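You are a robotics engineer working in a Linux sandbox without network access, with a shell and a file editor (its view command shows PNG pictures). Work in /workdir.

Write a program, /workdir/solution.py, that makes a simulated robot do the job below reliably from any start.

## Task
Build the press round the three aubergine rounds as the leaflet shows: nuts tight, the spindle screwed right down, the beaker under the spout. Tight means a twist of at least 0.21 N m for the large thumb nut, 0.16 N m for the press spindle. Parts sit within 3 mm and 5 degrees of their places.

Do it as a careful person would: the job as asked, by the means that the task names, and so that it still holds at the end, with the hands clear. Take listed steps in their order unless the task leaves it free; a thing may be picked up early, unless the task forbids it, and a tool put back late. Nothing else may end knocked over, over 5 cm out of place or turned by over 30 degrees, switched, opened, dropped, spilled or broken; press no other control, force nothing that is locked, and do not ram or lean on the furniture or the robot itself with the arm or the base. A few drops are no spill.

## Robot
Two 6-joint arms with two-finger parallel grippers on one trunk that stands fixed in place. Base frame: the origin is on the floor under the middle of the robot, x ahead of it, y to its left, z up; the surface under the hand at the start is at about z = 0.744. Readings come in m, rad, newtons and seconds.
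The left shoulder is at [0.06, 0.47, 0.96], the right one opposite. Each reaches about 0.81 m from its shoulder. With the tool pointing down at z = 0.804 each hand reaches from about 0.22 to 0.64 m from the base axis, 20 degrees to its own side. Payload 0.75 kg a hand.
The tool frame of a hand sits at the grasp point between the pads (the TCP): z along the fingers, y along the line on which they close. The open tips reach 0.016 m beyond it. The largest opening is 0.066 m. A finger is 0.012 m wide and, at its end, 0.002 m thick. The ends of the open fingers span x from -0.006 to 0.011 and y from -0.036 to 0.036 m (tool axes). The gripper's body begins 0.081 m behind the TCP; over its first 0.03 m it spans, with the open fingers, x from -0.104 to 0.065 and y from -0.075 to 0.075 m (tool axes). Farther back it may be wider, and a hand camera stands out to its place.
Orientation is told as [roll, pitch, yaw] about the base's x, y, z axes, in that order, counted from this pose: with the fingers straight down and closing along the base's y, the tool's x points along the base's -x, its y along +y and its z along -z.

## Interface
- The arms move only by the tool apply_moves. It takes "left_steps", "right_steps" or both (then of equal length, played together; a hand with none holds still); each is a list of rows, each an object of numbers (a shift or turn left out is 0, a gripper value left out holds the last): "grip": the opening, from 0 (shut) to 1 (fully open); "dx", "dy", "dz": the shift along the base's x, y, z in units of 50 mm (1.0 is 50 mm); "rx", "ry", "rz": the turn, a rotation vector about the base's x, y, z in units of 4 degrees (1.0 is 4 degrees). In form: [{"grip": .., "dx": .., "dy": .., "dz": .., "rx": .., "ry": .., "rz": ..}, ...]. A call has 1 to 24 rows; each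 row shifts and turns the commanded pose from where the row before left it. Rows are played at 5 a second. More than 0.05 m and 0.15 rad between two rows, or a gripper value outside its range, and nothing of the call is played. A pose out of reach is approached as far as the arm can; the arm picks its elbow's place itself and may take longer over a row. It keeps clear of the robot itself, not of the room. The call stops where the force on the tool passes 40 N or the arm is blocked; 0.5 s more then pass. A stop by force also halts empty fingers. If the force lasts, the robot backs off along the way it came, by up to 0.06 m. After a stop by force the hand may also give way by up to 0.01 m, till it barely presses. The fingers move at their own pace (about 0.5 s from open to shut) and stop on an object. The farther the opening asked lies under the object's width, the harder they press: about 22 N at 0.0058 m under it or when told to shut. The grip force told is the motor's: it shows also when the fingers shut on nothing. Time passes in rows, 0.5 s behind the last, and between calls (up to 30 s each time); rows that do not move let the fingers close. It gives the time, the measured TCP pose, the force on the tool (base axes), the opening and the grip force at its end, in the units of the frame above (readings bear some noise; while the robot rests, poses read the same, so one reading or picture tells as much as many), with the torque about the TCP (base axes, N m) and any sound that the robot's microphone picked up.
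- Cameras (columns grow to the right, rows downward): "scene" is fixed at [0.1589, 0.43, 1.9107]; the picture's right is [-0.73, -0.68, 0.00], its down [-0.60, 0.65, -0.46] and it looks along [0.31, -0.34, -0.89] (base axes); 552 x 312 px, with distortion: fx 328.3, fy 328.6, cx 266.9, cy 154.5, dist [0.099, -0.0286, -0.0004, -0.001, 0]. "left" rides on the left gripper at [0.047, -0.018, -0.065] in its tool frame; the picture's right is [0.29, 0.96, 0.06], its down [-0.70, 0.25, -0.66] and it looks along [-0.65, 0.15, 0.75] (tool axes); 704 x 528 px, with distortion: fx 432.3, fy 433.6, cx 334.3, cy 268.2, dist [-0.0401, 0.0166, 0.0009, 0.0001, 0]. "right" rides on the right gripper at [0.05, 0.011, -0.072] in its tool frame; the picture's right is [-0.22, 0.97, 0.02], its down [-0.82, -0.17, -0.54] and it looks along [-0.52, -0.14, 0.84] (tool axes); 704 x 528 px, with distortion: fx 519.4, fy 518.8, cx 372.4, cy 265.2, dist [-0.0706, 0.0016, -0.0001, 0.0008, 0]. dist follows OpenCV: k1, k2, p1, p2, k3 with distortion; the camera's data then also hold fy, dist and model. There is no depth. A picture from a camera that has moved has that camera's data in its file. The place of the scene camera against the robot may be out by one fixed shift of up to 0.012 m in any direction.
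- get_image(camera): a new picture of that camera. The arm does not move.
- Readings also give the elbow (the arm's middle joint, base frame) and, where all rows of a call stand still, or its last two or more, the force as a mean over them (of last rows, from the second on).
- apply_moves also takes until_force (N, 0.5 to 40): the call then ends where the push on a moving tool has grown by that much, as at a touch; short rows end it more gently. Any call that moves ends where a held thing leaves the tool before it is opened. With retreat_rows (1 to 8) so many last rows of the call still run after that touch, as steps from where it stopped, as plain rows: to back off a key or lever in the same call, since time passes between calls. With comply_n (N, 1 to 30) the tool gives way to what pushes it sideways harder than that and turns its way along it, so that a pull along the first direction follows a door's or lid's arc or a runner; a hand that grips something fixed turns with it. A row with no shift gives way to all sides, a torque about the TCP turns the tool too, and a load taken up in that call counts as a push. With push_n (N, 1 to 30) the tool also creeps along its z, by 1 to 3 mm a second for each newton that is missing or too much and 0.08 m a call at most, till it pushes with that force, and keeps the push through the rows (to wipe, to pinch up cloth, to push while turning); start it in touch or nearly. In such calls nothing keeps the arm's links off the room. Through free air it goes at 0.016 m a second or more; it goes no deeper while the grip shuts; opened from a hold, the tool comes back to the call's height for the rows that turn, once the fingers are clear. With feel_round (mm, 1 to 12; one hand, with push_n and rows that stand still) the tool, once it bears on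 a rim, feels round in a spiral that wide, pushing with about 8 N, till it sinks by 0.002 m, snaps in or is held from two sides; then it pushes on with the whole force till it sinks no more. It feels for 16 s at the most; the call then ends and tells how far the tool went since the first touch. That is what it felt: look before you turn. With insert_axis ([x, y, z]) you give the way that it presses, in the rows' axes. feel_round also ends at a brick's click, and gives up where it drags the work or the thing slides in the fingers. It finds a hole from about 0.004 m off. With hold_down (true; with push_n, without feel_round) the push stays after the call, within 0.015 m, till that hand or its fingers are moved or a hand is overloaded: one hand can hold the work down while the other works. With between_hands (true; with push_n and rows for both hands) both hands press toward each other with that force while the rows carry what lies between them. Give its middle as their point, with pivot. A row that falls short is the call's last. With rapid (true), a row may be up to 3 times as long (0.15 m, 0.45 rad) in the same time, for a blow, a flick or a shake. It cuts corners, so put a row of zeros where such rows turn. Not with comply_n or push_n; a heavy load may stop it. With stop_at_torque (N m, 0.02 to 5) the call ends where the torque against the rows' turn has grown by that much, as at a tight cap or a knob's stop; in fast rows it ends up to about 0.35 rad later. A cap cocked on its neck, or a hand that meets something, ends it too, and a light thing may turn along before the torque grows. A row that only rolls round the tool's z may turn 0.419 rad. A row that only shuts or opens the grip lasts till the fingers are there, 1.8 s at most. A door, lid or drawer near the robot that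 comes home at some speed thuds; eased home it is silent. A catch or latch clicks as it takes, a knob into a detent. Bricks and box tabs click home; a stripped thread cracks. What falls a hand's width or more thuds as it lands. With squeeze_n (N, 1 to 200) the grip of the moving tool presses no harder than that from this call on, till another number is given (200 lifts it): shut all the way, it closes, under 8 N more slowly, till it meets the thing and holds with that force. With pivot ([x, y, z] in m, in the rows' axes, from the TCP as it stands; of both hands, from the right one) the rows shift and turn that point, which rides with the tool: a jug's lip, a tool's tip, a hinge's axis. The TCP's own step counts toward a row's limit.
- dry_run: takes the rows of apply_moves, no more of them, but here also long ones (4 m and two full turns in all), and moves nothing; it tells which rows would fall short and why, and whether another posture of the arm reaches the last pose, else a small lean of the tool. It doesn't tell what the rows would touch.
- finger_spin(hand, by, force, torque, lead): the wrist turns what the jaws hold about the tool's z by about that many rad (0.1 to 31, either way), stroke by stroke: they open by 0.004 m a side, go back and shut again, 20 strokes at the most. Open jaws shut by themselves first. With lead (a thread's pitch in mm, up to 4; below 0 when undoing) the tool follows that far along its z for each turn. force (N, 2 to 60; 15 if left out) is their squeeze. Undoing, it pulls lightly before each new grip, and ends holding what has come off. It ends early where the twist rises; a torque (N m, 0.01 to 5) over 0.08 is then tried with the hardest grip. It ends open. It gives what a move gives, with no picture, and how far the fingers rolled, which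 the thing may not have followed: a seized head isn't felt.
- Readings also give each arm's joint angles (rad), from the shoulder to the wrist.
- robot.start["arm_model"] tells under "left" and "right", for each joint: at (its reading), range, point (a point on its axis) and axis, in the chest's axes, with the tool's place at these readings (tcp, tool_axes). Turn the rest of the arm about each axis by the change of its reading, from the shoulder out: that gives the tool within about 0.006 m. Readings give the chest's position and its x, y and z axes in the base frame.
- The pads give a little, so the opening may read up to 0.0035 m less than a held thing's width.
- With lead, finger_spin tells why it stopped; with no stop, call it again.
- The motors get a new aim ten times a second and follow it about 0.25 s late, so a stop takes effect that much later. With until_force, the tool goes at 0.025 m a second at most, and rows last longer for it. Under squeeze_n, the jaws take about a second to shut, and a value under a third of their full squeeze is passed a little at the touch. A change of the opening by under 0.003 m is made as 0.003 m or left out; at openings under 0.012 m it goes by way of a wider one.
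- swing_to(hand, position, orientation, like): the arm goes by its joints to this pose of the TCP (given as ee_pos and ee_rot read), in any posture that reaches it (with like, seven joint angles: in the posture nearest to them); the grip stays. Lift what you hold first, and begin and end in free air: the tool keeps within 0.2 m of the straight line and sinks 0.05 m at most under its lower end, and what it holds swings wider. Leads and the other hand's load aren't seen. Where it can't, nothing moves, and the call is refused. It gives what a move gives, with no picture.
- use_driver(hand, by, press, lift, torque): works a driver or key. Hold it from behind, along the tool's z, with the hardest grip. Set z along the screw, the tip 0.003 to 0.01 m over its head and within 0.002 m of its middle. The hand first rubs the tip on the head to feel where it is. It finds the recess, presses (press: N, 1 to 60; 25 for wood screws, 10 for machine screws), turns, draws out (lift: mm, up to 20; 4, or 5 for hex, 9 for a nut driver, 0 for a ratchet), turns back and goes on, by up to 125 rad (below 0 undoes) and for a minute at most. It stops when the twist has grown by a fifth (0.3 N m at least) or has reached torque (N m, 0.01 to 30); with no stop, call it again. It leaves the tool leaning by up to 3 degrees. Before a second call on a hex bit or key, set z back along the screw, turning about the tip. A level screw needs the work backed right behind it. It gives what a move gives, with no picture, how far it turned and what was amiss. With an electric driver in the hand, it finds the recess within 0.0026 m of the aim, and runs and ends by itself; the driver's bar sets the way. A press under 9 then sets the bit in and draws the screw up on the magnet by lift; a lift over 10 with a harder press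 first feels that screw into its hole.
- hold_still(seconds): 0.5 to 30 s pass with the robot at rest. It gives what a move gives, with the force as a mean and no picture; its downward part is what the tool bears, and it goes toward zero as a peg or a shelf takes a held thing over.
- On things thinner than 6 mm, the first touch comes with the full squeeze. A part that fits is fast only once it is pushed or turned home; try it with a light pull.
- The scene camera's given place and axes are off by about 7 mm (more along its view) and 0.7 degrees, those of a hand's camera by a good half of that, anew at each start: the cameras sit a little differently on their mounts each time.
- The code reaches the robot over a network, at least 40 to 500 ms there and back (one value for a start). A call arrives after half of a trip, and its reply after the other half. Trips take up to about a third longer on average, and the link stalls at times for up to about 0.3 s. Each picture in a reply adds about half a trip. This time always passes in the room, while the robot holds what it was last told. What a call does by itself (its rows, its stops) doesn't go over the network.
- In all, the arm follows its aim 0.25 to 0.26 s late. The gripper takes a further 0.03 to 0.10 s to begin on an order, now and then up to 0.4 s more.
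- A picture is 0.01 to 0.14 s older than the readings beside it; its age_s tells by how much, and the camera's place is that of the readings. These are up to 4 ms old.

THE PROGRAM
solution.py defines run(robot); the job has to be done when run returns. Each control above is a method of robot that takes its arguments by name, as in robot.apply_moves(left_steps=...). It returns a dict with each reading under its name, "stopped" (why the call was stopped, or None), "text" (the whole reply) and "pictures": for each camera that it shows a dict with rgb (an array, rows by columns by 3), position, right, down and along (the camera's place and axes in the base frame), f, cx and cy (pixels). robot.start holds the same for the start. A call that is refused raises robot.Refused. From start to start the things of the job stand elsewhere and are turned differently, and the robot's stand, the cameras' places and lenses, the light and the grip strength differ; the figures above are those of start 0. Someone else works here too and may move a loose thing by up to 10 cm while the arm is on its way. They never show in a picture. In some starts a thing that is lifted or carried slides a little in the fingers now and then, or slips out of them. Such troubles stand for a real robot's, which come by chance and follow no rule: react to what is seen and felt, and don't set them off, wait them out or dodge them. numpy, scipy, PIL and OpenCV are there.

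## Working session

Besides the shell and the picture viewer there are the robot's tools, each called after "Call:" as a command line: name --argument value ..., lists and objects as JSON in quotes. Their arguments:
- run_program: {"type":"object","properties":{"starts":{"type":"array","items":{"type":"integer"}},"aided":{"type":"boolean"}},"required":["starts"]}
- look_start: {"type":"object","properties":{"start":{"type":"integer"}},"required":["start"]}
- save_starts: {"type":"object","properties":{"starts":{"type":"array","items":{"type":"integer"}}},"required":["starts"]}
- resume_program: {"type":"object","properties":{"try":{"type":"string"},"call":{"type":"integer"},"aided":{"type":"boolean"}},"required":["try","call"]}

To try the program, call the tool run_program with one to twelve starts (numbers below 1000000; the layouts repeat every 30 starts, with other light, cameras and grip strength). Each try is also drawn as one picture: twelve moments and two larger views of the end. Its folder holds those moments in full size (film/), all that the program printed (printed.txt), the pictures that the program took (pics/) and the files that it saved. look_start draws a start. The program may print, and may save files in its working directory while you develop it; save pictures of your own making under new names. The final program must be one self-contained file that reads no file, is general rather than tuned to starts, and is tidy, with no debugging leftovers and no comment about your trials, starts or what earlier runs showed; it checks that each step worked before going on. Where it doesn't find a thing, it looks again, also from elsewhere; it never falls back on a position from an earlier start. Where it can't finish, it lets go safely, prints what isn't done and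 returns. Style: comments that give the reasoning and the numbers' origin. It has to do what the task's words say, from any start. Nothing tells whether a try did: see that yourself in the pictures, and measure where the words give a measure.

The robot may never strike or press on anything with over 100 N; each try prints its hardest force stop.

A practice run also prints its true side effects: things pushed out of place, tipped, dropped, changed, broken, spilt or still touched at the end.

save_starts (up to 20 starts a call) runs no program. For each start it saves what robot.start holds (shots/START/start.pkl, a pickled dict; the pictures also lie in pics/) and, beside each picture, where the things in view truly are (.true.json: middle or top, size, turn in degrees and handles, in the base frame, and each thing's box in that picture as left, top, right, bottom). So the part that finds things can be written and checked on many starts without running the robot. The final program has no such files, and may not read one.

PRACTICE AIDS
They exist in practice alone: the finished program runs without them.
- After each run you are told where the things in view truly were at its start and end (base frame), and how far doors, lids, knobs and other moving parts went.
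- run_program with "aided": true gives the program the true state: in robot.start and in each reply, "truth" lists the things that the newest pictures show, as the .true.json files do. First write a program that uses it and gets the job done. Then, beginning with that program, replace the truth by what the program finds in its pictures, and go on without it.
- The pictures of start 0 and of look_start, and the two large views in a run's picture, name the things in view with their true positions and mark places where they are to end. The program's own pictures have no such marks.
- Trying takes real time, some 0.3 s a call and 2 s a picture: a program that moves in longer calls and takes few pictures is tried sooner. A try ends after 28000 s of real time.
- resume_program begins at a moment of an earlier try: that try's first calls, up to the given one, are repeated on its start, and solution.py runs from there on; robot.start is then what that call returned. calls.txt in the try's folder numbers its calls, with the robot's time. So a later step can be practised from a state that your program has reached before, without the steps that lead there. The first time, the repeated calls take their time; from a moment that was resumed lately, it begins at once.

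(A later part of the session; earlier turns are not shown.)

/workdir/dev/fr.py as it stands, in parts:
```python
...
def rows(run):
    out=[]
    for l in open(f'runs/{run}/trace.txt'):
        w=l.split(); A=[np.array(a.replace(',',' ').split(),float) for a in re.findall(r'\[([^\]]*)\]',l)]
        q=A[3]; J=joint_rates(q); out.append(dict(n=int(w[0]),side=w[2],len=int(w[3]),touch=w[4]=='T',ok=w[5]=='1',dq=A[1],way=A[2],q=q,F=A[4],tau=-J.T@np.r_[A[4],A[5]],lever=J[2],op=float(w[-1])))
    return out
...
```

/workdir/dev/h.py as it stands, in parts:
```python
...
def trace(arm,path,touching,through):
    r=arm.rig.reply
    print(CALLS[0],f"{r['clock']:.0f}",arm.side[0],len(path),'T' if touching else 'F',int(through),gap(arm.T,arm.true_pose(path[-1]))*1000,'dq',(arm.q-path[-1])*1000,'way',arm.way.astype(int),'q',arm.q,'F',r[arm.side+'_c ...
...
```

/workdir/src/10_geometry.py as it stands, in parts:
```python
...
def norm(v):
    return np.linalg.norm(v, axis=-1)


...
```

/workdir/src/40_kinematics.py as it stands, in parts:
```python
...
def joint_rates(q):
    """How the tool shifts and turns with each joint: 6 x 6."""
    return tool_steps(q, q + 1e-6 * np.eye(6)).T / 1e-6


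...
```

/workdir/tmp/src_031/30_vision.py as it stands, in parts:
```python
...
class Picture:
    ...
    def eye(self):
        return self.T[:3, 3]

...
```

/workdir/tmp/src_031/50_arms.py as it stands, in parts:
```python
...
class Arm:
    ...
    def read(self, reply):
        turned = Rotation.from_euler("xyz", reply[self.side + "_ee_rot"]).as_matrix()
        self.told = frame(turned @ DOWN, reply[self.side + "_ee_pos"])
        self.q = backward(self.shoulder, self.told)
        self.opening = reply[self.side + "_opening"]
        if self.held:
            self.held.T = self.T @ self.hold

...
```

```bash
cd /workdir && cat dev/d.py | head -40; cat > dev/fr2.py <<'E'
exec(open('/workdir/dev/fr.py').read().split("if __name__")[0])
np.set_printoptions(precision=2)
def cols(x,damp=0):
    J=joint_rates(x['q']); 
    G=-np.linalg.solve(J@J.T+damp*np.eye(6),J)[:3]
    w=x['way']
    return np.c_[G*w, G[:,1]*w[1]*(-x['lever'][1]-.45),G[:,2]*w[2]*(-x['lever'][2]-.3), G[:,1], G[:,2]]
for s in (4,8,10,12,13,16,18,22,25):
    R=rows(f'034_start{s}')
    for side in 'lr':
        r=[x for x in R if x['side']==side and x['ok'] and not x['touch'] and x['op']>65 and x['len']>6]
        best=[]
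        for damp in (0,1e-4,4e-4,1e-3,2.5e-3):
            A=np.concatenate([cols(x,damp) for x in r]); y=np.concatenate([x['F'] for x in r]); w=np.ones(len(y))
            for _ in range(8): c=np.linalg.lstsq(A*w[:,None],y*w,rcond=None)[0]; e=y-A@c; w=1/(1+(e/1.5)**2)
            best.append((np.median(abs(e)),damp,c,e.std()))
        b=min(best,key=lambda b:b[0])
        print(s,side,len(r),b[1],b[2],f'med {b[0]:.2f} sd {b[3]:.2f}',np.array([x[0] for x in best]))
E
python3 dev/fr2.py
```

```text
# dev: load all of src into this namespace, plus drawing and shape fitting helpers
import glob,pickle,json,sys,time,os
for _f in sorted(glob.glob('/workdir/src/*.py')): exec(compile(open(_f).read(),_f,'exec'))
np.set_printoptions(precision=4,suppress=True,linewidth=200)
os.system('rm -f tmp/a.png')
def toolpose(r,h): return frame(Rotation.from_euler('xyz',r[h+'_ee_rot']).as_matrix()@np.diag([-1.,1,-1]),r[h+'_ee_pos'])
def draw(pic,bodies,z=2,pad=30,others=(),flip=True,text=None):
    im=cv2.resize(pic.rgb[...,::-1],None,fx=z,fy=z,interpolation=cv2.INTER_CUBIC); us=[np.zeros((0,2))]
    im=(255*(im/255.)**.75).astype(np.uint8)
    for b in bodies:
        o=Outline(pic,b,[*bodies,*others]); us.append(o.pixels)
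        if not len(o.pixels): continue
        off,w=pic.nearest_edges(o.pixels,o.normals,3)
        for p,of,ww in zip(o.pixels,off,w): cv2.circle(im,tuple(np.round(((p+.5)*z-.5)*8).astype(int)),6,(0,255,0) if ww>0 and abs(of)<1 else (255,100,0),-1,cv2.LINE_AA,3)
    u=np.vstack(us)
    if pad and len(u):
        a=np.maximum(u.min(0)-pad,0).astype(int)*z; b=(u.max(0)+pad).astype(int)*z; im=im[a[1]:b[1],a[0]:b[0]]
    im=im[::-1,::-1].copy() if flip else im
    return im
def mosaic(ims,cols,w,h,name='tmp/a.png',texts=None):
    o=np.zeros(((len(ims)+cols-1)//cols*h,cols*w,3),np.uint8)
    for k,i in enumerate(ims):
        z=min(w/i.shape[1],h/i.shape[0]); i=cv2.resize(i,(int(i.shape[1]*z),int(i.shape[0]*z)),interpolation=cv2.INTER_AREA if z<1 else cv2.INTER_CUBIC)
        if texts: cv2.putText(i,str(texts[k]),(3,13),0,.45,(0,255,255),1,cv2.LINE_AA)
        o[k//cols*h:k//cols*h+i.shape[0],k%cols*w:k%cols*w+i.shape[1]]=i
    cv2.imwrite(name,o)
_count=Shape.count
def shapefit(build,par,views,reaches,fixed=(),sig=3.,quiet=False):
    """views: (picture, body, prior T, doubt, build args, others); shape parameters (mm) are shared"""
    from types import SimpleNamespace as NS
    names=[k for k in par if k not in fixed]; p0=dict(par); m=len(names)
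    for K in reaches:
        cache={}
        def shapes(args):
            if args not in cache:
                rec=[]; Shape.count=lambda s,l:(rec.append(_count(s,l)),rec[-1])[1]
                out=[build(NS(**par),*args)]
                for k in names:
                    it=iter(rec); Shape.count=lambda s,l:next(it)
                    out.append(build(NS(**{**par,k:par[k]+.01}),*args))
4 l 76 0.0025 [ 0.18  2.14  2.14 -0.05  0.49  0.11  4.99 -2.04 -0.84 -0.27] med 0.62 sd 3.36 [0.73 0.74 0.69 0.65 0.62]
4 r 54 0.0004 [ 0.24  2.11  1.54  0.11  0.25 -0.    2.16 -0.7  -0.51 -0.12] med 0.47 sd 0.88 [0.48 0.5  0.47 0.49 0.53]
8 l 105 0.0025 [ 0.26  2.15  1.74  0.1   0.31  0.01  3.69 -1.06 -0.74 -0.35] med 0.60 sd 2.83 [0.71 0.69 0.66 0.6  0.6 ]
8 r 101 0.001 [ 0.19  2.28  1.7   0.04  0.21  0.01  2.02  1.23 -0.45 -0.09] med 0.61 sd 3.41 [0.68 0.65 0.62 0.61 0.68]
10 l 92 0.0025 [ 0.3   2.3   1.57  0.17  0.38 -0.01  4.11 -0.14 -0.7  -0.27] med 0.54 sd 2.62 [0.65 0.63 0.61 0.6  0.54]
10 r 101 0.0025 [ 0.22  2.06  1.73  0.13  0.28  0.02  3.04  0.68 -0.57 -0.29] med 0.61 sd 2.25 [0.8  0.79 0.79 0.68 0.61]
12 l 113 0.001 [ 0.23  2.08  1.81  0.18  0.3   0.04  2.14 -0.28 -0.43 -0.21] med 0.59 sd 2.49 [0.65 0.64 0.61 0.59 0.6 ]
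12 r 138 0.0025 [ 0.22  2.18  1.57  0.12  0.39  0.03  3.9  -0.77 -0.66 -0.3 ] med 0.52 sd 2.00 [0.67 0.65 0.61 0.56 0.52]
13 l 109 0.0025 [ 0.28  2.21  2.09  0.05  0.33  0.03  2.9   0.23 -0.47 -0.26] med 0.59 sd 3.89 [0.82 0.79 0.76 0.65 0.59]
13 r 125 0.0025 [ 0.32  2.13  1.65  0.06  0.28  0.03  3.36  0.22 -0.5  -0.21] med 0.50 sd 2.24 [0.68 0.66 0.62 0.55 0.5 ]
16 l 51 0.001 [ 0.23  2.28  1.44 -0.1   0.36  0.04  3.67 -0.23 -0.59 -0.12] med 0.55 sd 2.38 [0.64 0.63 0.6  0.55 0.55]
16 r 53 0.0025 [ 0.24  2.13  1.89  0.06  0.26  0.03  3.36  0.66 -0.59 -0.22] med 0.59 sd 3.61 [0.77 0.79 0.76 0.66 0.59]
18 l 82 0.0025 [ 0.34  2.44  1.99 -0.    0.34  0.01  3.27 -0.5  -0.63 -0.31] med 0.57 sd 2.13 [0.7  0.68 0.64 0.58 0.57]
18 r 145 0.0025 [ 0.23  2.26  1.91  0.13  0.32  0.01  4.12  0.74 -0.82 -0.28] med 0.73 sd 4.19 [0.81 0.81 0.8  0.75 0.73]
22 l 38 0.0025 [ 0.38  2.5   1.78 -0.22  0.41 -0.03  4.57 -1.41 -0.64 -0.32] med 0.58 sd 4.12 [0.86 0.81 0.72 0.67 0.58]
22 r 44 0.001 [ 0.26  2.25  1.77 -0.13  0.24  0.04  3.35  0.   -0.65 -0.12] med 0.48 sd 3.42 [0.75 0.7  0.61 0.48 0.63]
25 l 43 0.0025 [ 0.33  2.32  1.96  0.2   0.2   0.03  4.93 -0.42 -0.83 -0.33] med 0.44 sd 1.85 [0.59 0.58 0.55 0.47 0.44]
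25 r 34 0.001 [ 0.35  2.27  1.82  0.14  0.21  0.07  1.31  0.78 -0.64 -0.16] med 0.52 sd 2.13 [0.61 0.59 0.58 0.52 0.53]
```

```bash
cd /workdir && cat dev/tr.sh dev/lg.sh; dev/tr.sh 034 22 330 345; dev/lg.sh 034 22 325 350
```

```text
#!/bin/bash
awk -v a=$3 -v b=$4 '$1+0>=a && $1+0<=b' /workdir/runs/$1_start$2/trace.txt | sed -E 's/ +/ /g; s/\[ /[/g; s/ \]/]/g'
#!/bin/bash
# lg.sh run start [from to] [exclude-regex]
awk -v a=${3:-0} -v b=${4:-99999} '$1+0>=a && $1+0<=b' /workdir/runs/$1_start$2/log.txt | sed -E 's/ +/ /g; s/\[ /[/g; s/ \]/]/g; s/^([0-9]+) [0-9]+s/\1/; s/ v[0-9]+.jpg//' | grep -vE "${5:- press \[|CHECKP|glance|at grasp}" | cut -c1-${W:-130}
331 765 r 15 F 1 [-0.44 -0.31 -0.57 -5.28 2.09 -3.05] dq [0.74 -3.8 6.74 -4.64 -4.21 2.78] way [-1 1 -1 1 1 -1] q [0.05 1.04 0.8 0.97 1.34 -1.02] F [-20.0, -0.5, 2.3] [-0.19, -0.08, -0.16] 66.0
335 774 r 25 F 1 [-1.69 -0.97 -1.8 -1.81 3.85 9.52] dq [-2.21 -7.77 20.15 9.48 -9.76 -15.92] way [1 1 1 -1 -1 1] q [0.42 1.13 0.69 -0.08 0.7 0.22] F [-8.7, -4.7, 4.4] [-0.06, 0.33, -0.03] 14.0
336 775 r 2 F 1 [0.8 0.4 -0.04 3.58 -0.67 0.01] dq [-0.76 4.36 -8. 4.69 1.3 -2.58] way [1 1 -1 -1 1 1] q [0.42 1.14 0.66 -0.08 0.71 0.23] F [-28.4, -14.1, 3.6] [0.19, -0.22, 0.05] 14.0
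338 776 r 5 T 1 [1.15 1.07 3.87 4.22 -7.38 4.63] dq [-0.34 -5.12 0.55 4.98 -4.65 -7.06] way [1 1 -1 -1 -1 1] q [0.42 1.18 0.66 -0.09 0.66 0.24] F [-12.1, -5.4, 4.6] [-0.07, 0.34, -0.03] 14.0
339 777 r 2 T 1 [0.3 -0.85 0.24 1.55 -4.5 -5.62] dq [-0.24 -4.33 10.02 -8.19 -9.39 11.54] way [0 1 0 -1 1 1] q [0.42 1.18 0.67 -0.11 0.66 0.26] F [-0.6, -0.8, 3.9] [-0.05, 0.26, -0.03] 14.0
341 780 r 5 F 1 [-2.88 -1.93 -16.65 -10.77 18.44 -0.85] dq [-0.07 24.88 -1.67 -3.51 -1.75 2.25] way [0 -1 -1 1 1 -1] q [0.42 1.16 0.67 -0.09 0.7 0.24] F [27.5, 11.4, -12.9] [-0.19, -0.09, 0.02] 3.9
342 781 r 64 F 0 [416.54 -143.21 -13.08 -64.92 -21.29 -2603.56] dq [-409.03 315.24 -610.42 -741.58 -665.22 2498.56] way [1 1 1 1 1 -1] q [0.42 1.16 0.67 -0.09 0.74 0.23] F [-10.3, -5.2, 0.3] [-0.05, 0.13, -0.07] 3.9
343 783 r 64 F 0 [414.8 -144.31 -11.1 -89.45 -31.89 -2600.] dq [-408.75 315.65 -625.03 -739.67 -632.35 2488.95] way [1 1 1 1 1 -1] q [0.42 1.16 0.65 -0.09 0.77 0.22] F [14.5, 6.0, -1.3] [-0.08, 0.3, -0.02] 3.9
344 785 r 65 F 0 [414.47 -145.68 -3.5 -115.58 -39.18 -2591.25] dq [-411.56 316.39 -659.78 -726.22 -580.11 2464.01] way [1 1 1 1 1 -1] q [0.42 1.17 0.62 -0.07 0.82 0.19] F [8.7, 3.2, -0.1] [-0.14, 0.12, -0.04] 3.9
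345 787 r 66 F 0 [413.88 -146.71 2.22 -134.73 -45.09 -2584.08] dq [-413.37 316.33 -684.31 -717.84 -541.94 2446.62] way [1 1 1 1 1 -1] q [0.41 1.17 0.59 -0.06 0.86 0.18] F [13.2, 5.5, -0.2] [-0.22, 0.34, -0.04] 3.9
325 followed sleeve [0.54 0.51 0.48] [0.21 -0.28 -0.57 -1.75 -10.12 0.01]
325 checked 0.619 0.588 [0.07 -0.34 -0.57] 
325 NEXT fit hoop 
332 followed hoop [0.5 0.47 0.44] [-1.09 -0.82 0.85 -1.64 -4.71 -4.68]
336 plan hoop right 14.538 3.803 [0.53 0.3 -0.79] [0.59 0.16 -0.79] True 
340 gripped 3.900 3.803 [0.21 -0.96 0.04 1.36 -3.59 -6.68] 
342 STOP stopped in row 3 (right hand): the force on the tool passed its limit at 40 N (the readings are from after the stop); the
342 MISHAP the right arm was stopped on its way ['persist', 'fit', 'fetch', 'set_down', 'move'] 
343 STOP stopped in row 5 (right hand): the force on the tool passed its limit at 40 N (the readings are from after the stop); the
343 MISHAP the right arm was stopped on its way ['persist', 'recover', 'put_aside', 'set_down', 'move'] 
344 STOP stopped in row 5 (right hand): the force on the tool passed its limit at 40 N (the readings are from after the stop); the
344 MISHAP the right arm was stopped on its way ['persist', 'recover', 'put_aside', 'set_down', 'move'] 
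345 STOP stopped in row 5 (right hand): the force on the tool passed its limit at 40 N (the readings are from after the stop); the
345 MISHAP the right arm was stopped on its way ['persist', 'recover', 'put_aside', 'set_down', 'move'] 
346 STOP stopped in row 5 (right hand): the force on the tool passed its limit at 40 N (the readings are from after the stop); the
346 MISHAP the right arm was stopped on its way ['persist', 'recover', 'put_aside', 'set_down', 'move'] 
347 STOP stopped in row 5 (right hand): the force on the tool passed its limit at 40 N (the readings are from after the stop); the
347 MISHAP the right arm was stopped on its way ['persist', 'recover', 'put_aside', 'set_down', 'move'] 
348 STOP stopped in row 5 (right hand): the force on the tool passed its limit at 40 N (the readings are from after the stop); the
348 MISHAP the right arm was stopped on its way ['persist', 'recover', 'put_aside', 'set_down', 'move'] 
349 STOP stopped in row 7 (right hand): the arm was blocked; the commanded pose is now the measured one 
349 MISHAP the right arm was stopped on its way ['persist', 'recover', 'put_aside', 'set_down', 'move'] 
350 SHORT ['right hand out of reach, approached as far as the arm canrow 1 (row 1: the arm is stretched; short by 0.012 m and 0.01
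```

```bash
cd /workdir && cat > dev/fr3.py <<'E'
exec(open('/workdir/dev/fr.py').read().split("if __name__")[0])
np.set_printoptions(precision=2)
R=[]
for d in sorted(glob.glob('runs/03[0-9]_start*')):
    if os.path.exists(d+'/trace.txt'):
        r=rows(d[5:])
        for x in r: x['run']=d[5:]
        R+=r
print(len(R))
for name,w1,w2 in (('retract',-1,1),('extend',1,-1),('up/still',-1,0),('still/bend',0,1),('both up',-1,-1),('both down',1,1)):
    print(name)
    for a in np.arange(.45,1.5,.1):
        f=[norm(x['F']) for x in R if x['ok'] and x['way'][1]==w1 and x['way'][2]==w2 and a<=x['q'][2]<a+.1 and not x['touch']]
        if f: print(f'  {a:.2f} n{len(f)} {np.percentile(f,[50,90,100]).round()}',end='')
    print()
last={}
for k,x in enumerate(R):
    if not x['ok'] and x['n']-last.get(x['run'],-99)>25: print(x['run'],x['n'],x['side'],x['len'],x['touch'],R[k-1]['q'][1:3],x['q'][1:3],x['op'])
    if not x['ok']: last[x['run']]=x['n']
E
python3 dev/fr3.py
```

```text
13330
retract
  0.45 n6 [17. 34. 34.]  0.55 n41 [33. 36. 38.]  0.65 n165 [31. 34. 37.]  0.75 n199 [28. 32. 34.]  0.85 n183 [26. 29. 33.]  0.95 n173 [23. 27. 30.]  1.05 n184 [21. 24. 26.]  1.15 n142 [20. 22. 24.]  1.25 n168 [19. 21. 23.]  1.35 n175 [18. 20. 22.]  1.45 n152 [17. 19. 20.]
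extend
  0.45 n4 [27. 28. 28.]  0.55 n27 [27. 31. 35.]  0.65 n272 [26. 30. 32.]  0.75 n770 [25. 28. 31.]  0.85 n511 [23. 26. 30.]  0.95 n394 [21. 23. 25.]  1.05 n367 [19. 22. 24.]  1.15 n283 [18. 20. 22.]  1.25 n211 [17. 19. 21.]  1.35 n220 [15. 17. 19.]  1.45 n166 [14. 16. 18.]
up/still
  0.55 n1 [13. 13. 13.]  0.65 n8 [14. 20. 25.]  0.75 n8 [13. 23. 27.]  0.85 n6 [12. 22. 28.]  0.95 n6 [17. 23. 25.]  1.05 n6 [10. 14. 15.]  1.15 n6 [13. 16. 18.]  1.25 n4 [13. 15. 15.]  1.35 n1 [11. 11. 11.]  1.45 n3 [11. 12. 12.]
still/bend
  0.55 n1 [15. 15. 15.]  0.65 n8 [12. 24. 24.]  0.75 n16 [17. 22. 22.]  0.85 n11 [17. 18. 18.]  0.95 n8 [17. 21. 22.]  1.05 n6 [ 4. 14. 15.]  1.15 n5 [12. 20. 23.]  1.25 n6 [ 7. 12. 13.]  1.35 n1 [14. 14. 14.]
both up
  0.45 n1 [29. 29. 29.]  0.55 n10 [10. 21. 27.]  0.65 n44 [ 9. 25. 33.]  0.75 n99 [ 8. 17. 33.]  0.85 n153 [ 8. 12. 26.]  0.95 n129 [ 8. 10. 14.]  1.05 n101 [ 8.  9. 19.]  1.15 n83 [ 8.  9. 13.]  1.25 n61 [ 8.  9. 14.]  1.35 n50 [ 8.  9. 11.]  1.45 n48 [ 8. 10. 13.]
both down
  0.55 n9 [10. 14. 16.]  0.65 n52 [ 8. 17. 27.]  0.75 n162 [ 7. 11. 27.]  0.85 n243 [ 7. 10. 24.]  0.95 n250 [ 7.  9. 30.]  1.05 n226 [ 6.  8. 12.]  1.15 n187 [ 6.  8. 21.]  1.25 n168 [ 6.  7. 14.]  1.35 n156 [6. 7. 9.]  1.45 n124 [6. 7. 8.]
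031_start1 913 l 17 True [0.62 0.95] [0.63 0.94] 0.0
031_start2 849 l 17 True [0.48 1.18] [0.49 1.16] 0.0
031_start21 886 l 17 True [0.61 0.98] [0.62 0.95] 0.0
031_start21 918 l 25 True [0.6  0.96] [0.61 0.96] 0.0
031_start22 374 r 39 False [1.14 0.71] [1.13 0.72] 4.2
031_start3 873 l 5 True [0.41 1.34] [0.4  1.36] 0.0
031_start5 897 l 5 True [0.35 1.4 ] [0.35 1.4 ] 0.0
031_start7 864 l 5 True [0.69 0.87] [0.74 0.76] 0.0
033_start4 154 r 5 False [1.08 0.8 ] [1.08 0.8 ] 38.0
034_start10 875 l 38 False [1.17 0.56] [1.16 0.52] 31.1
034_start13 1011 l 3 True [0.71 0.78] [0.72 0.77] 28.4
034_start13 1387 l 1 True [0.92 1.3 ] [1.09 0.97] 22.6
034_start16 479 r 5 False [1.18 0.79] [1.16 0.81] 4.5
034_start22 342 r 64 False [1.16 0.67] [1.16 0.67] 3.9
034_start25 311 r 31 False [1.06 0.84] [1.03 0.86] 4.2
```

```bash
cd /workdir && dev/lg.sh 034 4 95 575 | grep -E "checked|MISHAP|placed|plan|NEXT" | head -70; cat dev/th.py | head -20; cat dev/ro.py
```

```text
108 NEXT check the board 
108 NEXT fit aubergine round 
114 plan aubergine round right 0.004 54.139 [0. 0. -1.] [0. 0. -1.] False 
137 placed [0.09 -0.03 0.1 0.07 -1.2 -0.6] 
147 checked 0.389 0.283 [-0.32 -0. 0.15] 
147 NEXT fit aubergine round 
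157 plan aubergine round right 0.018 54.139 [0. 0. -1.] [-0. 0. -1.] False 
177 placed [0.91 0.64 0.37 4.72 -3.52 2.28] 
179 placed [-0.58 -0.18 0.85 0.17 -0.72 2.21] 
188 checked 0.419 0.191 [-0.32 0.11 -0.2] 
188 checked 0.783 0.200 [-0.67 -0.44 0.07] 
188 NEXT fit aubergine round 
198 plan aubergine round right 0.065 54.139 [0. 0. -1.] [0. 0. -1.] False 
214 placed [0.34 0.3 -0.01 1.52 -0.21 -2.7] 
222 checked 0.529 0.109 [-0.34 0.05 -0.39] 
222 checked 2.835 0.632 [-0.69 -0.33 -2.72] 
222 MISHAP the aubergine round does not sit in its place ['persist', 'fit'] 
234 plan aubergine round right 0.001 54.139 [0. 0. -1.] [0. 0. -1.] False 
257 plan aubergine round right 0.040 54.139 [0. 0. -1.] [0.01 -0.01 -1.] False 
272 placed [0.44 0.21 -0.04 3.22 -0.26 0.97] 
284 plan aubergine round right 0.007 54.139 [0. 0. -1.] [0. 0. -1.] False 
299 placed [-0.26 -0.06 0.29 0.43 0.61 1.1] 
307 checked 0.406 0.117 [-0.06 -0. -0.4] 
307 checked 3.910 0.398 [0.41 0.43 -3.85] 
307 MISHAP the aubergine round does not sit in its place ['persist', 'fit'] 
318 plan aubergine round right 0.003 54.139 [0. 0. -1.] [0. -0. -1.] False 
343 plan aubergine round right 0.008 54.139 [0. 0. -1.] [-0. -0. -1.] False 
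361 placed [-1. -0.79 -2.59 1.11 -0.69 -2.05] 
363 placed [-0.3 -0.67 -0.78 -0.64 -1.89 0.82] 
374 plan aubergine round right 0.011 54.139 [0. 0. -1.] [0. -0. -1.] False 
390 placed [0.46 0.6 -0.05 1.58 0.23 0.11] 
398 checked 1.156 0.271 [-0.57 -0.87 -0.45] 
398 checked 16.604 2.903 [-0.29 -0.45 -16.57] 
398 MISHAP the aubergine round does not sit in its place ['persist', 'fit'] 
409 plan aubergine round right 0.002 54.139 [0. 0. -1.] [0. 0. -1.] False 
432 plan aubergine round right 0.045 54.139 [0. 0. -1.] [0.01 -0.01 -1.] False 
446 placed [-0.76 0.22 -0.09 -3.11 3.17 2.5] 
457 plan aubergine round right 0.005 54.139 [0. 0. -1.] [0. 0. -1.] False 
473 placed [-0.28 -0.43 0.48 0.21 -1.76 -1.13] 
482 checked 1.186 0.401 [-0.7 -0.77 -0.5] 
482 checked 17.136 4.077 [-0.29 -0.64 -17.08] 
482 MISHAP the aubergine round does not sit in its place ['persist', 'fit'] 
493 plan aubergine round right 0.001 54.139 [0. 0. -1.] [0. 0. -1.] False 
518 plan aubergine round right 0.027 54.139 [0. 0. -1.] [0.01 -0. -1.] False 
533 placed [0.76 0.25 0.38 4.85 -1.32 2.23] 
544 plan aubergine round right 0.004 54.139 [0. 0. -1.] [-0. -0. -1.] False 
560 placed [1.15 0.71 3.19 2.39 -2.76 -0.15] 
562 placed [-0.23 -0.14 0.16 -0.59 1.25 -0.03] 
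570 checked 1.100 0.511 [-0.69 -0.65 -0.48] 
570 checked 16.290 1.269 [-0.49 -0.3 -16.27] 
570 MISHAP the aubergine round does not sit in its place ['persist', 'fit'] 
#!/usr/bin/env python
# th.py run start name from to : changes in truth
import sys,numpy as np
run,s,name,a,b=sys.argv[1:6]; seen=[]; tol=float(sys.argv[6]) if len(sys.argv)>6 else 1.5
for l in open(f'/workdir/runs/{run}_start{s}/truth.txt'):
    n,d=l.split(' ',1)
    if name not in d or int(n)>int(b) or int(n)<int(a)-15: continue
    d=eval(d); k=np.r_[np.array(d['centre'])*1000,d.get('tilt',0)]
    if not any(abs(k-o).max()<tol for o in seen):
        seen.append(k)
        if int(n)>=int(a): print(n,d['name'].split()[-1],d['centre'],'yaw',d.get('yaw'),'tilt',d.get('tilt'))
import sys,ast,collections,numpy as np,glob
np.set_printoptions(precision=1,suppress=True,linewidth=200)
for st in sys.argv[2:]:
    D=collections.defaultdict(list)
    for l in open(f'runs/{sys.argv[1]}_start{st}/truth.txt'):
        c,t=l.split(' ',1); D[int(c)].append(ast.literal_eval(t))
    last={}; out=[]; ref=None
    for c,L in D.items():
        h=[t for t in L if 'hoop' in t['name'] and t['centre'][2]>.84 and t['centre'][2]<.88]
        if not h: continue
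        ref=np.array(h[0]['centre'])
        for t in L:
            d=(np.array(t['centre'])-ref)*1000
            if ('round' in t['name'] or 'plate' in t['name'] or 'hoop' in t['name']) and np.linalg.norm(d)<45:
                key=t['name'][-5]+str(round((d[2]+2)/17)); d=d if 'hoop' not in t['name'] else ref*1000
                if key not in last or abs(last[key]-d)[:2].max()>1.1: last[key]=d; out.append(f'{c}:{key}({d[0]:.1f},{d[1]:.1f})')
    print(st,' '.join(out))
```

```bash
cd /workdir && dev/lg.sh 034 4 222 222 xx; dev/lg.sh 034 4 398 398 xx;  dev/lg.sh 034 12 276 276 xx; dev/lg.sh 034 16 262 345 | cut -c1-150; cat dev/vw.py; python3 dev/vw.py 034 4:398
```

```text
222 press [-0.33 -0.43 0. 0.01 -0.02 -0.29] [0.63 0.67] [-0.4 -0.18 0.02 0.83 -0.07 -0.37] [0.56 0.39 -0.25 -0.92 3.28 0.2] 
222 followed aubergine round [0.78] [-0.02 -0.06 -0.19 0.04 1.92 -0.]
222 followed aubergine round [0.46 0.46 0.38] [-0. 0.11 -2.79 -7.05 -11.68 0.02]
222 followed aubergine round [0.66] [0.17 0.68 -0.02 1.5 0.26 0.]
222 checked 0.529 0.109 [-0.34 0.05 -0.39] 
222 checked 2.835 0.632 [-0.69 -0.33 -2.72] 
222 MISHAP the aubergine round does not sit in its place ['persist', 'fit'] 
398 press [-0.25 -0.32 0. 0. -0.01 -1.15] [0.63 0.67] [-0.31 -0.18 -0.12 1.03 -0.63 -0.39] [0.44 0.34 -0.04 -0.76 2.94 0.3] 
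398 followed aubergine round [0.77] [-0.6 -0.81 -0.05 2.67 0.27 -0.]
398 followed aubergine round [0.4 0.39 0.43] [-0.34 -0.42 -16.57 23.92 -44.67 0.21]
398 followed aubergine round [0.65] [0.37 0.44 -0.03 1.54 0.48 0.]
398 checked 1.156 0.271 [-0.57 -0.87 -0.45] 
398 checked 16.604 2.903 [-0.29 -0.45 -16.57] 
398 MISHAP the aubergine round does not sit in its place ['persist', 'fit'] 
276 press [-0.12 -0.22 0. -0.01 -0.02 0.33] [0.64 0.66] [-0.3 -0.05 -0.63 0.84 0.48 0.17] [0.36 0.16 -0.23 2.46 1.99 -1.04] 
276 followed aubergine round [0.39 0.36 0.34] [0.1 0.06 -0.45 -0.69 -0.55 0.]
276 followed aubergine round [0.46 0.15 0.16] [0.07 -0.07 -2.35 3.39 2.99 -0.01]
276 followed aubergine round [0.64] [-0.47 -0.49 0.08 -0.28 0.77 -0.]
276 checked 1.394 0.098 [0.88 -0.25 -1.04] 
276 checked 2.493 0.335 [0.96 -0.51 -2.22] 
276 MISHAP the aubergine round does not sit in its place ['persist', 'fit'] 
270 placed [0.59 0.23 2.8 4.28 -2.87 -1.06] 
280 followed aubergine round [0.38 0.35 0.3] [-0.06 -0.07 -0.77 1. 1.1 0.]
280 followed aubergine round [0.4 0.32 0.3] [0. -0.05 -2.79 5.96 -1.39 -0.01]
280 followed aubergine round [0.61] [1.01 0.13 -0. 1.68 -0.83 0.]
280 checked 1.472 0.392 [0.58 -0.53 -1.21] 
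280 checked 2.744 0.476 [0.48 -0.05 -2.7] 
280 MISHAP the aubergine round does not sit in its place ['persist', 'fit'] 
287 followed aubergine round [0.62] [0.32 0.05 0.05 0.42 -0.72 -0.26]
289 plan aubergine round left 0.011 57.989 [0. 0. -1.] [0. 0. -1.] False 
292 gripped 56.300 57.989 [1.15 0.36 -0.75 2.75 -4.17 -4.52] 
300 followed aubergine round [0.59] [0.01 0.38 3.41 -4.4 9.18 -0.01]
309 followed aubergine round [0.56] [0.5 0.04 2.23 -0.39 -0.07 -0.14]
312 plan aubergine round left 0.033 57.989 [0. 0. -1.] [-0. 0.01 -1.] False 
315 gripped 56.300 57.989 [-0.15 0.77 -1.46 -2.85 1.45 -1.09] 
316 turn 0.002 
324 followed aubergine round [0.62] [0.24 0.15 2.73 -6.86 1.6 -0.05]
331 placed [-0.18 -0.33 0.23 -1.1 2.15 0.12] 
340 followed aubergine round [0.61] [-0.09 -0.03 0.01 0.17 -1.03 -0.52]
342 plan aubergine round left 0.005 57.989 [0. 0. -1.] [0. 0. -1.] False 
345 gripped 56.300 57.989 [0.32 -0.38 0.28 -0.77 -0.93 2.12] 
#!/usr/bin/env python
# vw.py run start:call ... -> tmp/a.png
import sys,cv2,numpy as np
run=sys.argv[1]; ims=[]
for a in sys.argv[2:]:
    s,n=a.split(':'); im=cv2.imread(f'/workdir/runs/{run}_start{s}/v{int(n):04d}.jpg')
    for k in range(im.shape[1]//704):
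        i=im[:,k*704:k*704+704].copy(); cv2.putText(i,a,(5,25),0,.8,(0,255,255),2); ims.append(i)
c=3 if len(ims)>4 or len(ims)==3 else 2
ims+=[ims[0]*0]*(-len(ims)%c)
o=np.vstack([np.hstack(ims[i:i+c]) for i in range(0,len(ims),c)]); z=min(1,1500/o.shape[1])
cv2.imwrite('/workdir/tmp/a.png',cv2.resize(o,None,fx=z,fy=z,interpolation=cv2.INTER_AREA))
```

View /workdir/tmp/a.png

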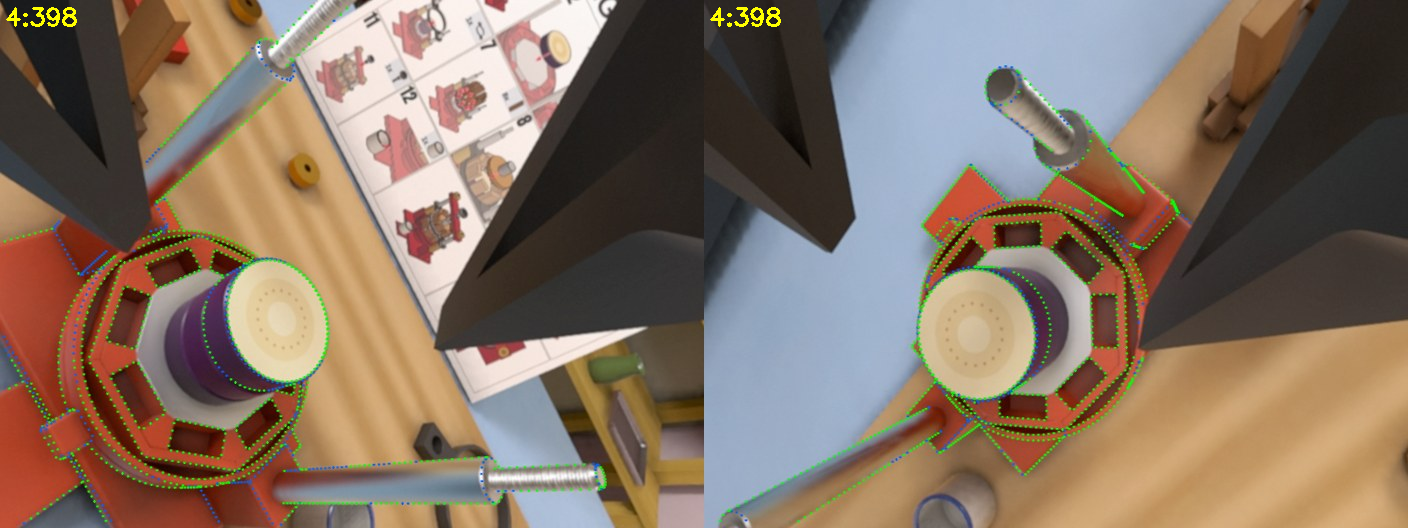

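```bash
cd /workdir && python3 dev/vw.py 034 16:324; for s in 4 8 10 12 13 16 18 22 25; do echo -n "$s: "; dev/lg.sh 034 $s 0 600 | grep -B1 placed | grep -A1 "followed auberg" | grep -v "^--" | awk '{if($2=="placed") printf "p%s | ", $5; else {for(i=1;i<=NF;i++) if($i ~ /\]$/){printf "%s f%s ", $i,$(i+3); break}}}'; echo; done
```

```text
4: [0.64] f2.42 p0.1 | [0.64] f2.16 p0.37 | [0.6] f1.09 p-0.01 | [0.67] f-0.89 p-0.04 | [0.62] f1.84 p0.29 | [0.66] f1.6 p-2.59 | [0.58] f1.16 p-0.05 | [0.66] f1.54 p-0.09 | [0.64] f3.14 p0.48 | [0.62] f1.84 p0.38 | [0.64] f0.24 p3.19 | 
8: [0.67] f1.06 p1.66 | [0.69] f0.17 p-0.01 | [0.66] f0.44 p0.27 | 
10: [0.69] f0.66 p0.88 | [0.69] f2.18 p-0.17 | [0.66] f0.84 p-3.49 | 
12: [0.68] f0.92 p0.18 | [0.61] f-3.89 p-0.47 | [0.6] f0.83 p-0.19 | [0.62] f6.78 p-0.14 | [0.59] f0.9 p0.12 | 
13: [0.66] f1.16 p0.31 | [0.63] f-0.44 p0.02 | [0.62] f1.38 p1.61 | 
16: [0.64] f-0.5 p0.56 | [0.66] f-0.28 p-0.63 | [0.66] f0.29 p2.8 | [0.62] f2.73 p0.23 | [0.61] f-0.43 p-0.15 | 
18: [0.62] f4.57 p-0.05 | [0.56] f-1.03 p1.3 | [0.68] f1.83 p-0.57 | 
22: [0.71] f-0.1 p0.08 | [0.67] f-1.7 p-0.37 | [0.64] f2.01 p0.38 | 
25: [0.69] f2.15 p0.12 | [0.69] f0.89 p-0.06 | [0.68] f0.81 p-0.22 | 
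```

View /workdir/tmp/a.png

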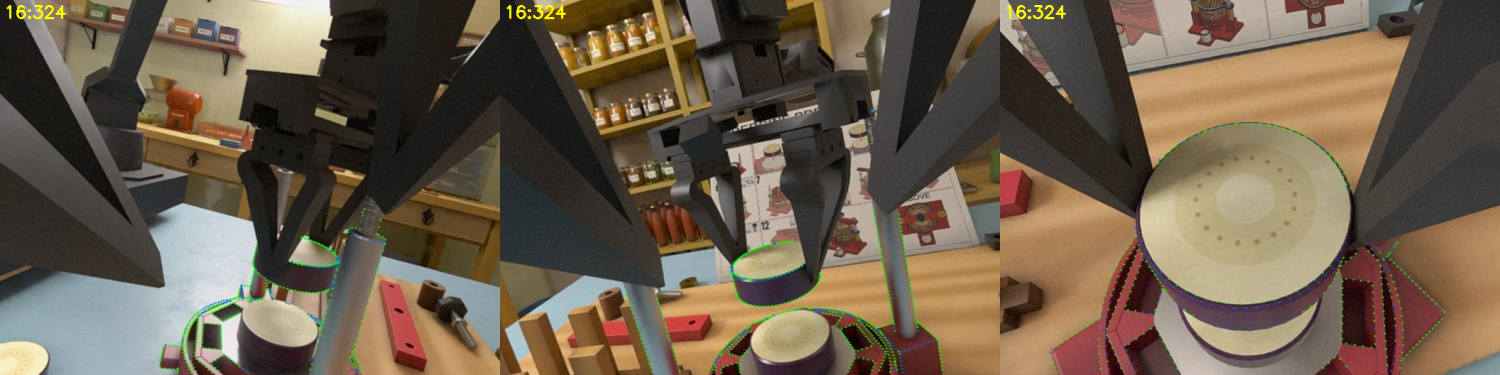

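```bash
cd /workdir && sed -n '/^def cp/,$p' dev/d.py | head -50; grep -n "def pictures" -A14 dev/d.py; cat src/30_vision.py | sed -n '/^def search/,$p'; ls runs/034_start4 | grep cp_; grep -m3 round runs/034_start4/truth.txt | cut -c1-400; grep -m1 "base" runs/034_start4/truth.txt | cut -c1-400
```

```text
def cp(f):
    n,b=_U(open(f if f.endswith('pkl') else 'runs/%s/cp_%s.pkl'%tuple(f.split('/')),'rb')).load(); s=b.board.shape.mm/MM
    new={k.name:k for k in leaflet(s)}; b.kinds=list(new.values()); b.press.shape=base_shape(s); b.board.shape=board_shape(s)
    if any(k in f for k in ('019_','020_')):
        for o in (b.press,b.board): o.T=shift(z=-1.9*s*MM)@o.T
        for p in b.parts:
            if p.place is not None: p.place=shift(z=1.9*s*MM)@p.place
            elif p not in (b.rig.left.held,b.rig.right.held): p.T=shift(z=-1.2*MM)@p.T
        if hasattr(b,'pl'): b.pl=shift(z=1.9*s*MM)@b.pl
    for p in b.parts: p.kind=new[p.kind.name]; p.shape=p.kind.shape; p.missed=[]
    return b
def took(run):
    calls=[int(l.split()[0]) for l in open(f'runs/{run}/calls.txt') if 'get_image' in l]
    files=sorted([f for f in glob.glob(f'runs/{run}/pics/*.png') if not os.path.basename(f).startswith('000')],key=lambda f:int(os.path.basename(f).split('_')[0]))
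    return dict(zip(calls[::-1],files[::-1]))
def getpic(run,b,call,opening=.066):
    f=took(run)[call]; p=Picture({**json.load(open(f[:-3]+'json')),'rgb':cv2.imread(f)[...,::-1]})
    arm=b.rig.left if 'left' in f else b.rig.right
    p.arm,p.q,p.opening=arm,backward(arm.shoulder,p.T@inv(arm.told_mount)),opening
    return arm.place_camera(p)
RUNS={int(f.split('start')[1])%30:f[5:] for r in ('024','025','026','027','028','029','030') for f in glob.glob(f'runs/{r}_start*')}
def pictures(n):
    run=RUNS[n]; b=cp(run+'/survey'); last=[int(l.split()[0]) for l in open(f'runs/{run}/log.txt') if 'CHECKPOINT survey' in l][0]
    return b,[getpic(run,b,x) for x in sorted(took(run)) if x<=last]
Partial=Builder
121:def pictures(n):
122-    run=RUNS[n]; b=cp(run+'/survey'); last=[int(l.split()[0]) for l in open(f'runs/{run}/log.txt') if 'CHECKPOINT survey' in l][0]
123-    return b,[getpic(run,b,x) for x in sorted(took(run)) if x<=last]
124-Partial=Builder
def search(pictures, body, spread, others=(), tries=1500):
    """Move the body to the pose within its doubt whose edges show best: many tries, of which the best breed."""
    outlines = [Outline(picture, body, others).thin_out(260) for picture in pictures]
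    count = sum(o.weight.sum() for o in outlines)
    if count < 5:
        return
    rates = [np.einsum("nkp,kj->jnp", o.picture.pixel_rates(o.points, body.T[:3, 3]), spread).reshape(6, -1)
             for o in outlines]
    stacked = np.hstack(rates)
    moved = 2 * stacked @ stacked.T / stacked.shape[1]
    random = np.random.default_rng(0)
    x = random.normal(size=(tries, 6))
    for level, px in ((0, 4), (0, 3), (1, 2), (1, 1.3), (1, 0.8), (2, 0.5), (2, 0.3)):
        score = sum(o.scores(np.float32(x @ J).reshape(len(x), -1, 2) + np.float32(o.pixels), level)
                    for o, J in zip(outlines, rates)) / count
        best = x[np.argsort(0.004 * (x * x).sum(1) - score)[:tries // 40]]
        step = np.linalg.cholesky(np.linalg.inv(3 * moved / px ** 2 + 6 * np.eye(6)))
        x = np.r_[best, np.repeat(best, 12, 0) + random.normal(size=(12 * len(best), 6)) @ step.T]
    body.T = nudged(body.T, spread @ best[0])


def refine(pictures, bodies, priors, others=(), reaches=(5, 4, 3, 2, 2)):
    """Fit edges by least squares. priors maps each picture or body that may move to (pose, doubt).

    Returns the information that the pictures gave, six rows for each of them.
    """
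    slot = {mover: slice(6 * i, 6 * i + 6) for i, mover in enumerate(priors)}
    size = 6 * len(slot)
    for reach in reaches:
        J, offsets, weights = np.zeros((0, size)), np.zeros(0), np.zeros(0)
        for picture, body in itertools.product(pictures, bodies):
            outline = Outline(picture, body, [*bodies, *others])
            if len(outline.points):
                offset, clear = picture.nearest_edges(outline.pixels, outline.normals, reach)
                rows = np.zeros((len(offset), size))
                for mover, sign in ((body, 1), (picture, -1)):
                    if mover in slot:
                        rates = picture.pixel_rates(outline.points, mover.T[:3, 3])
                        rows[:, slot[mover]] = sign * np.einsum("nkp,np->nk", rates, outline.normals)
                J, offsets, weights = np.r_[J, rows], np.r_[offsets, offset], np.r_[weights, clear * outline.weight]
        stiff, pull = np.zeros((size, size)), np.zeros(size)
        for mover, (T, spread) in priors.items():
            at = slot[mover]
            stiff[at, at] = np.linalg.inv(spread @ spread.T)
            pull[at] = stiff[at, at] @ gap(T, mover.T)
        x = np.zeros(size)
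        for tolerance in (0.6 * reach, 0.45 * reach, 0.45 * reach):
            trust = weights / (1 + ((offsets - J @ x) / tolerance) ** 2) ** 2
            information = J.T @ (J * trust[:, None])
            x = np.linalg.solve(information + stiff, J.T @ (trust * offsets) + pull)
        for mover in priors:
            mover.T = nudged(mover.T, x[slot[mover]])
    return information


def match(pictures, body, spread, others=(), tries=1500):
    """Find the body's pose within its doubt. Tells how well it then shows."""
    before = body.T
    search(pictures, body, spread, others, tries)
    refine(pictures, [body], {body: (before, spread)}, others, (3, 3, 2, 2))
    return agreement(pictures, body, others)[0]
cp_02.pkl
cp_22.pkl
cp_23.pkl
cp_24.pkl
cp_25.pkl
cp_26.pkl
cp_end.pkl
cp_survey.pkl
1 {'name': 'aubergine round', 'centre': [0.41, -0.257, 0.765], 'size': [0.054, 0.054, 0.017], 'yaw': -87.0, 'tilt': 0, 'foot_top_z': [0.756, 0.773]}
1 {'name': 'aubergine round', 'centre': [0.408, -0.325, 0.765], 'size': [0.054, 0.054, 0.017], 'yaw': -96.0, 'tilt': 0, 'foot_top_z': [0.756, 0.773]}
1 {'name': 'aubergine round', 'centre': [0.4, -0.408, 0.765], 'size': [0.054, 0.054, 0.017], 'yaw': -96.0, 'tilt': 0, 'foot_top_z': [0.756, 0.773]}
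```

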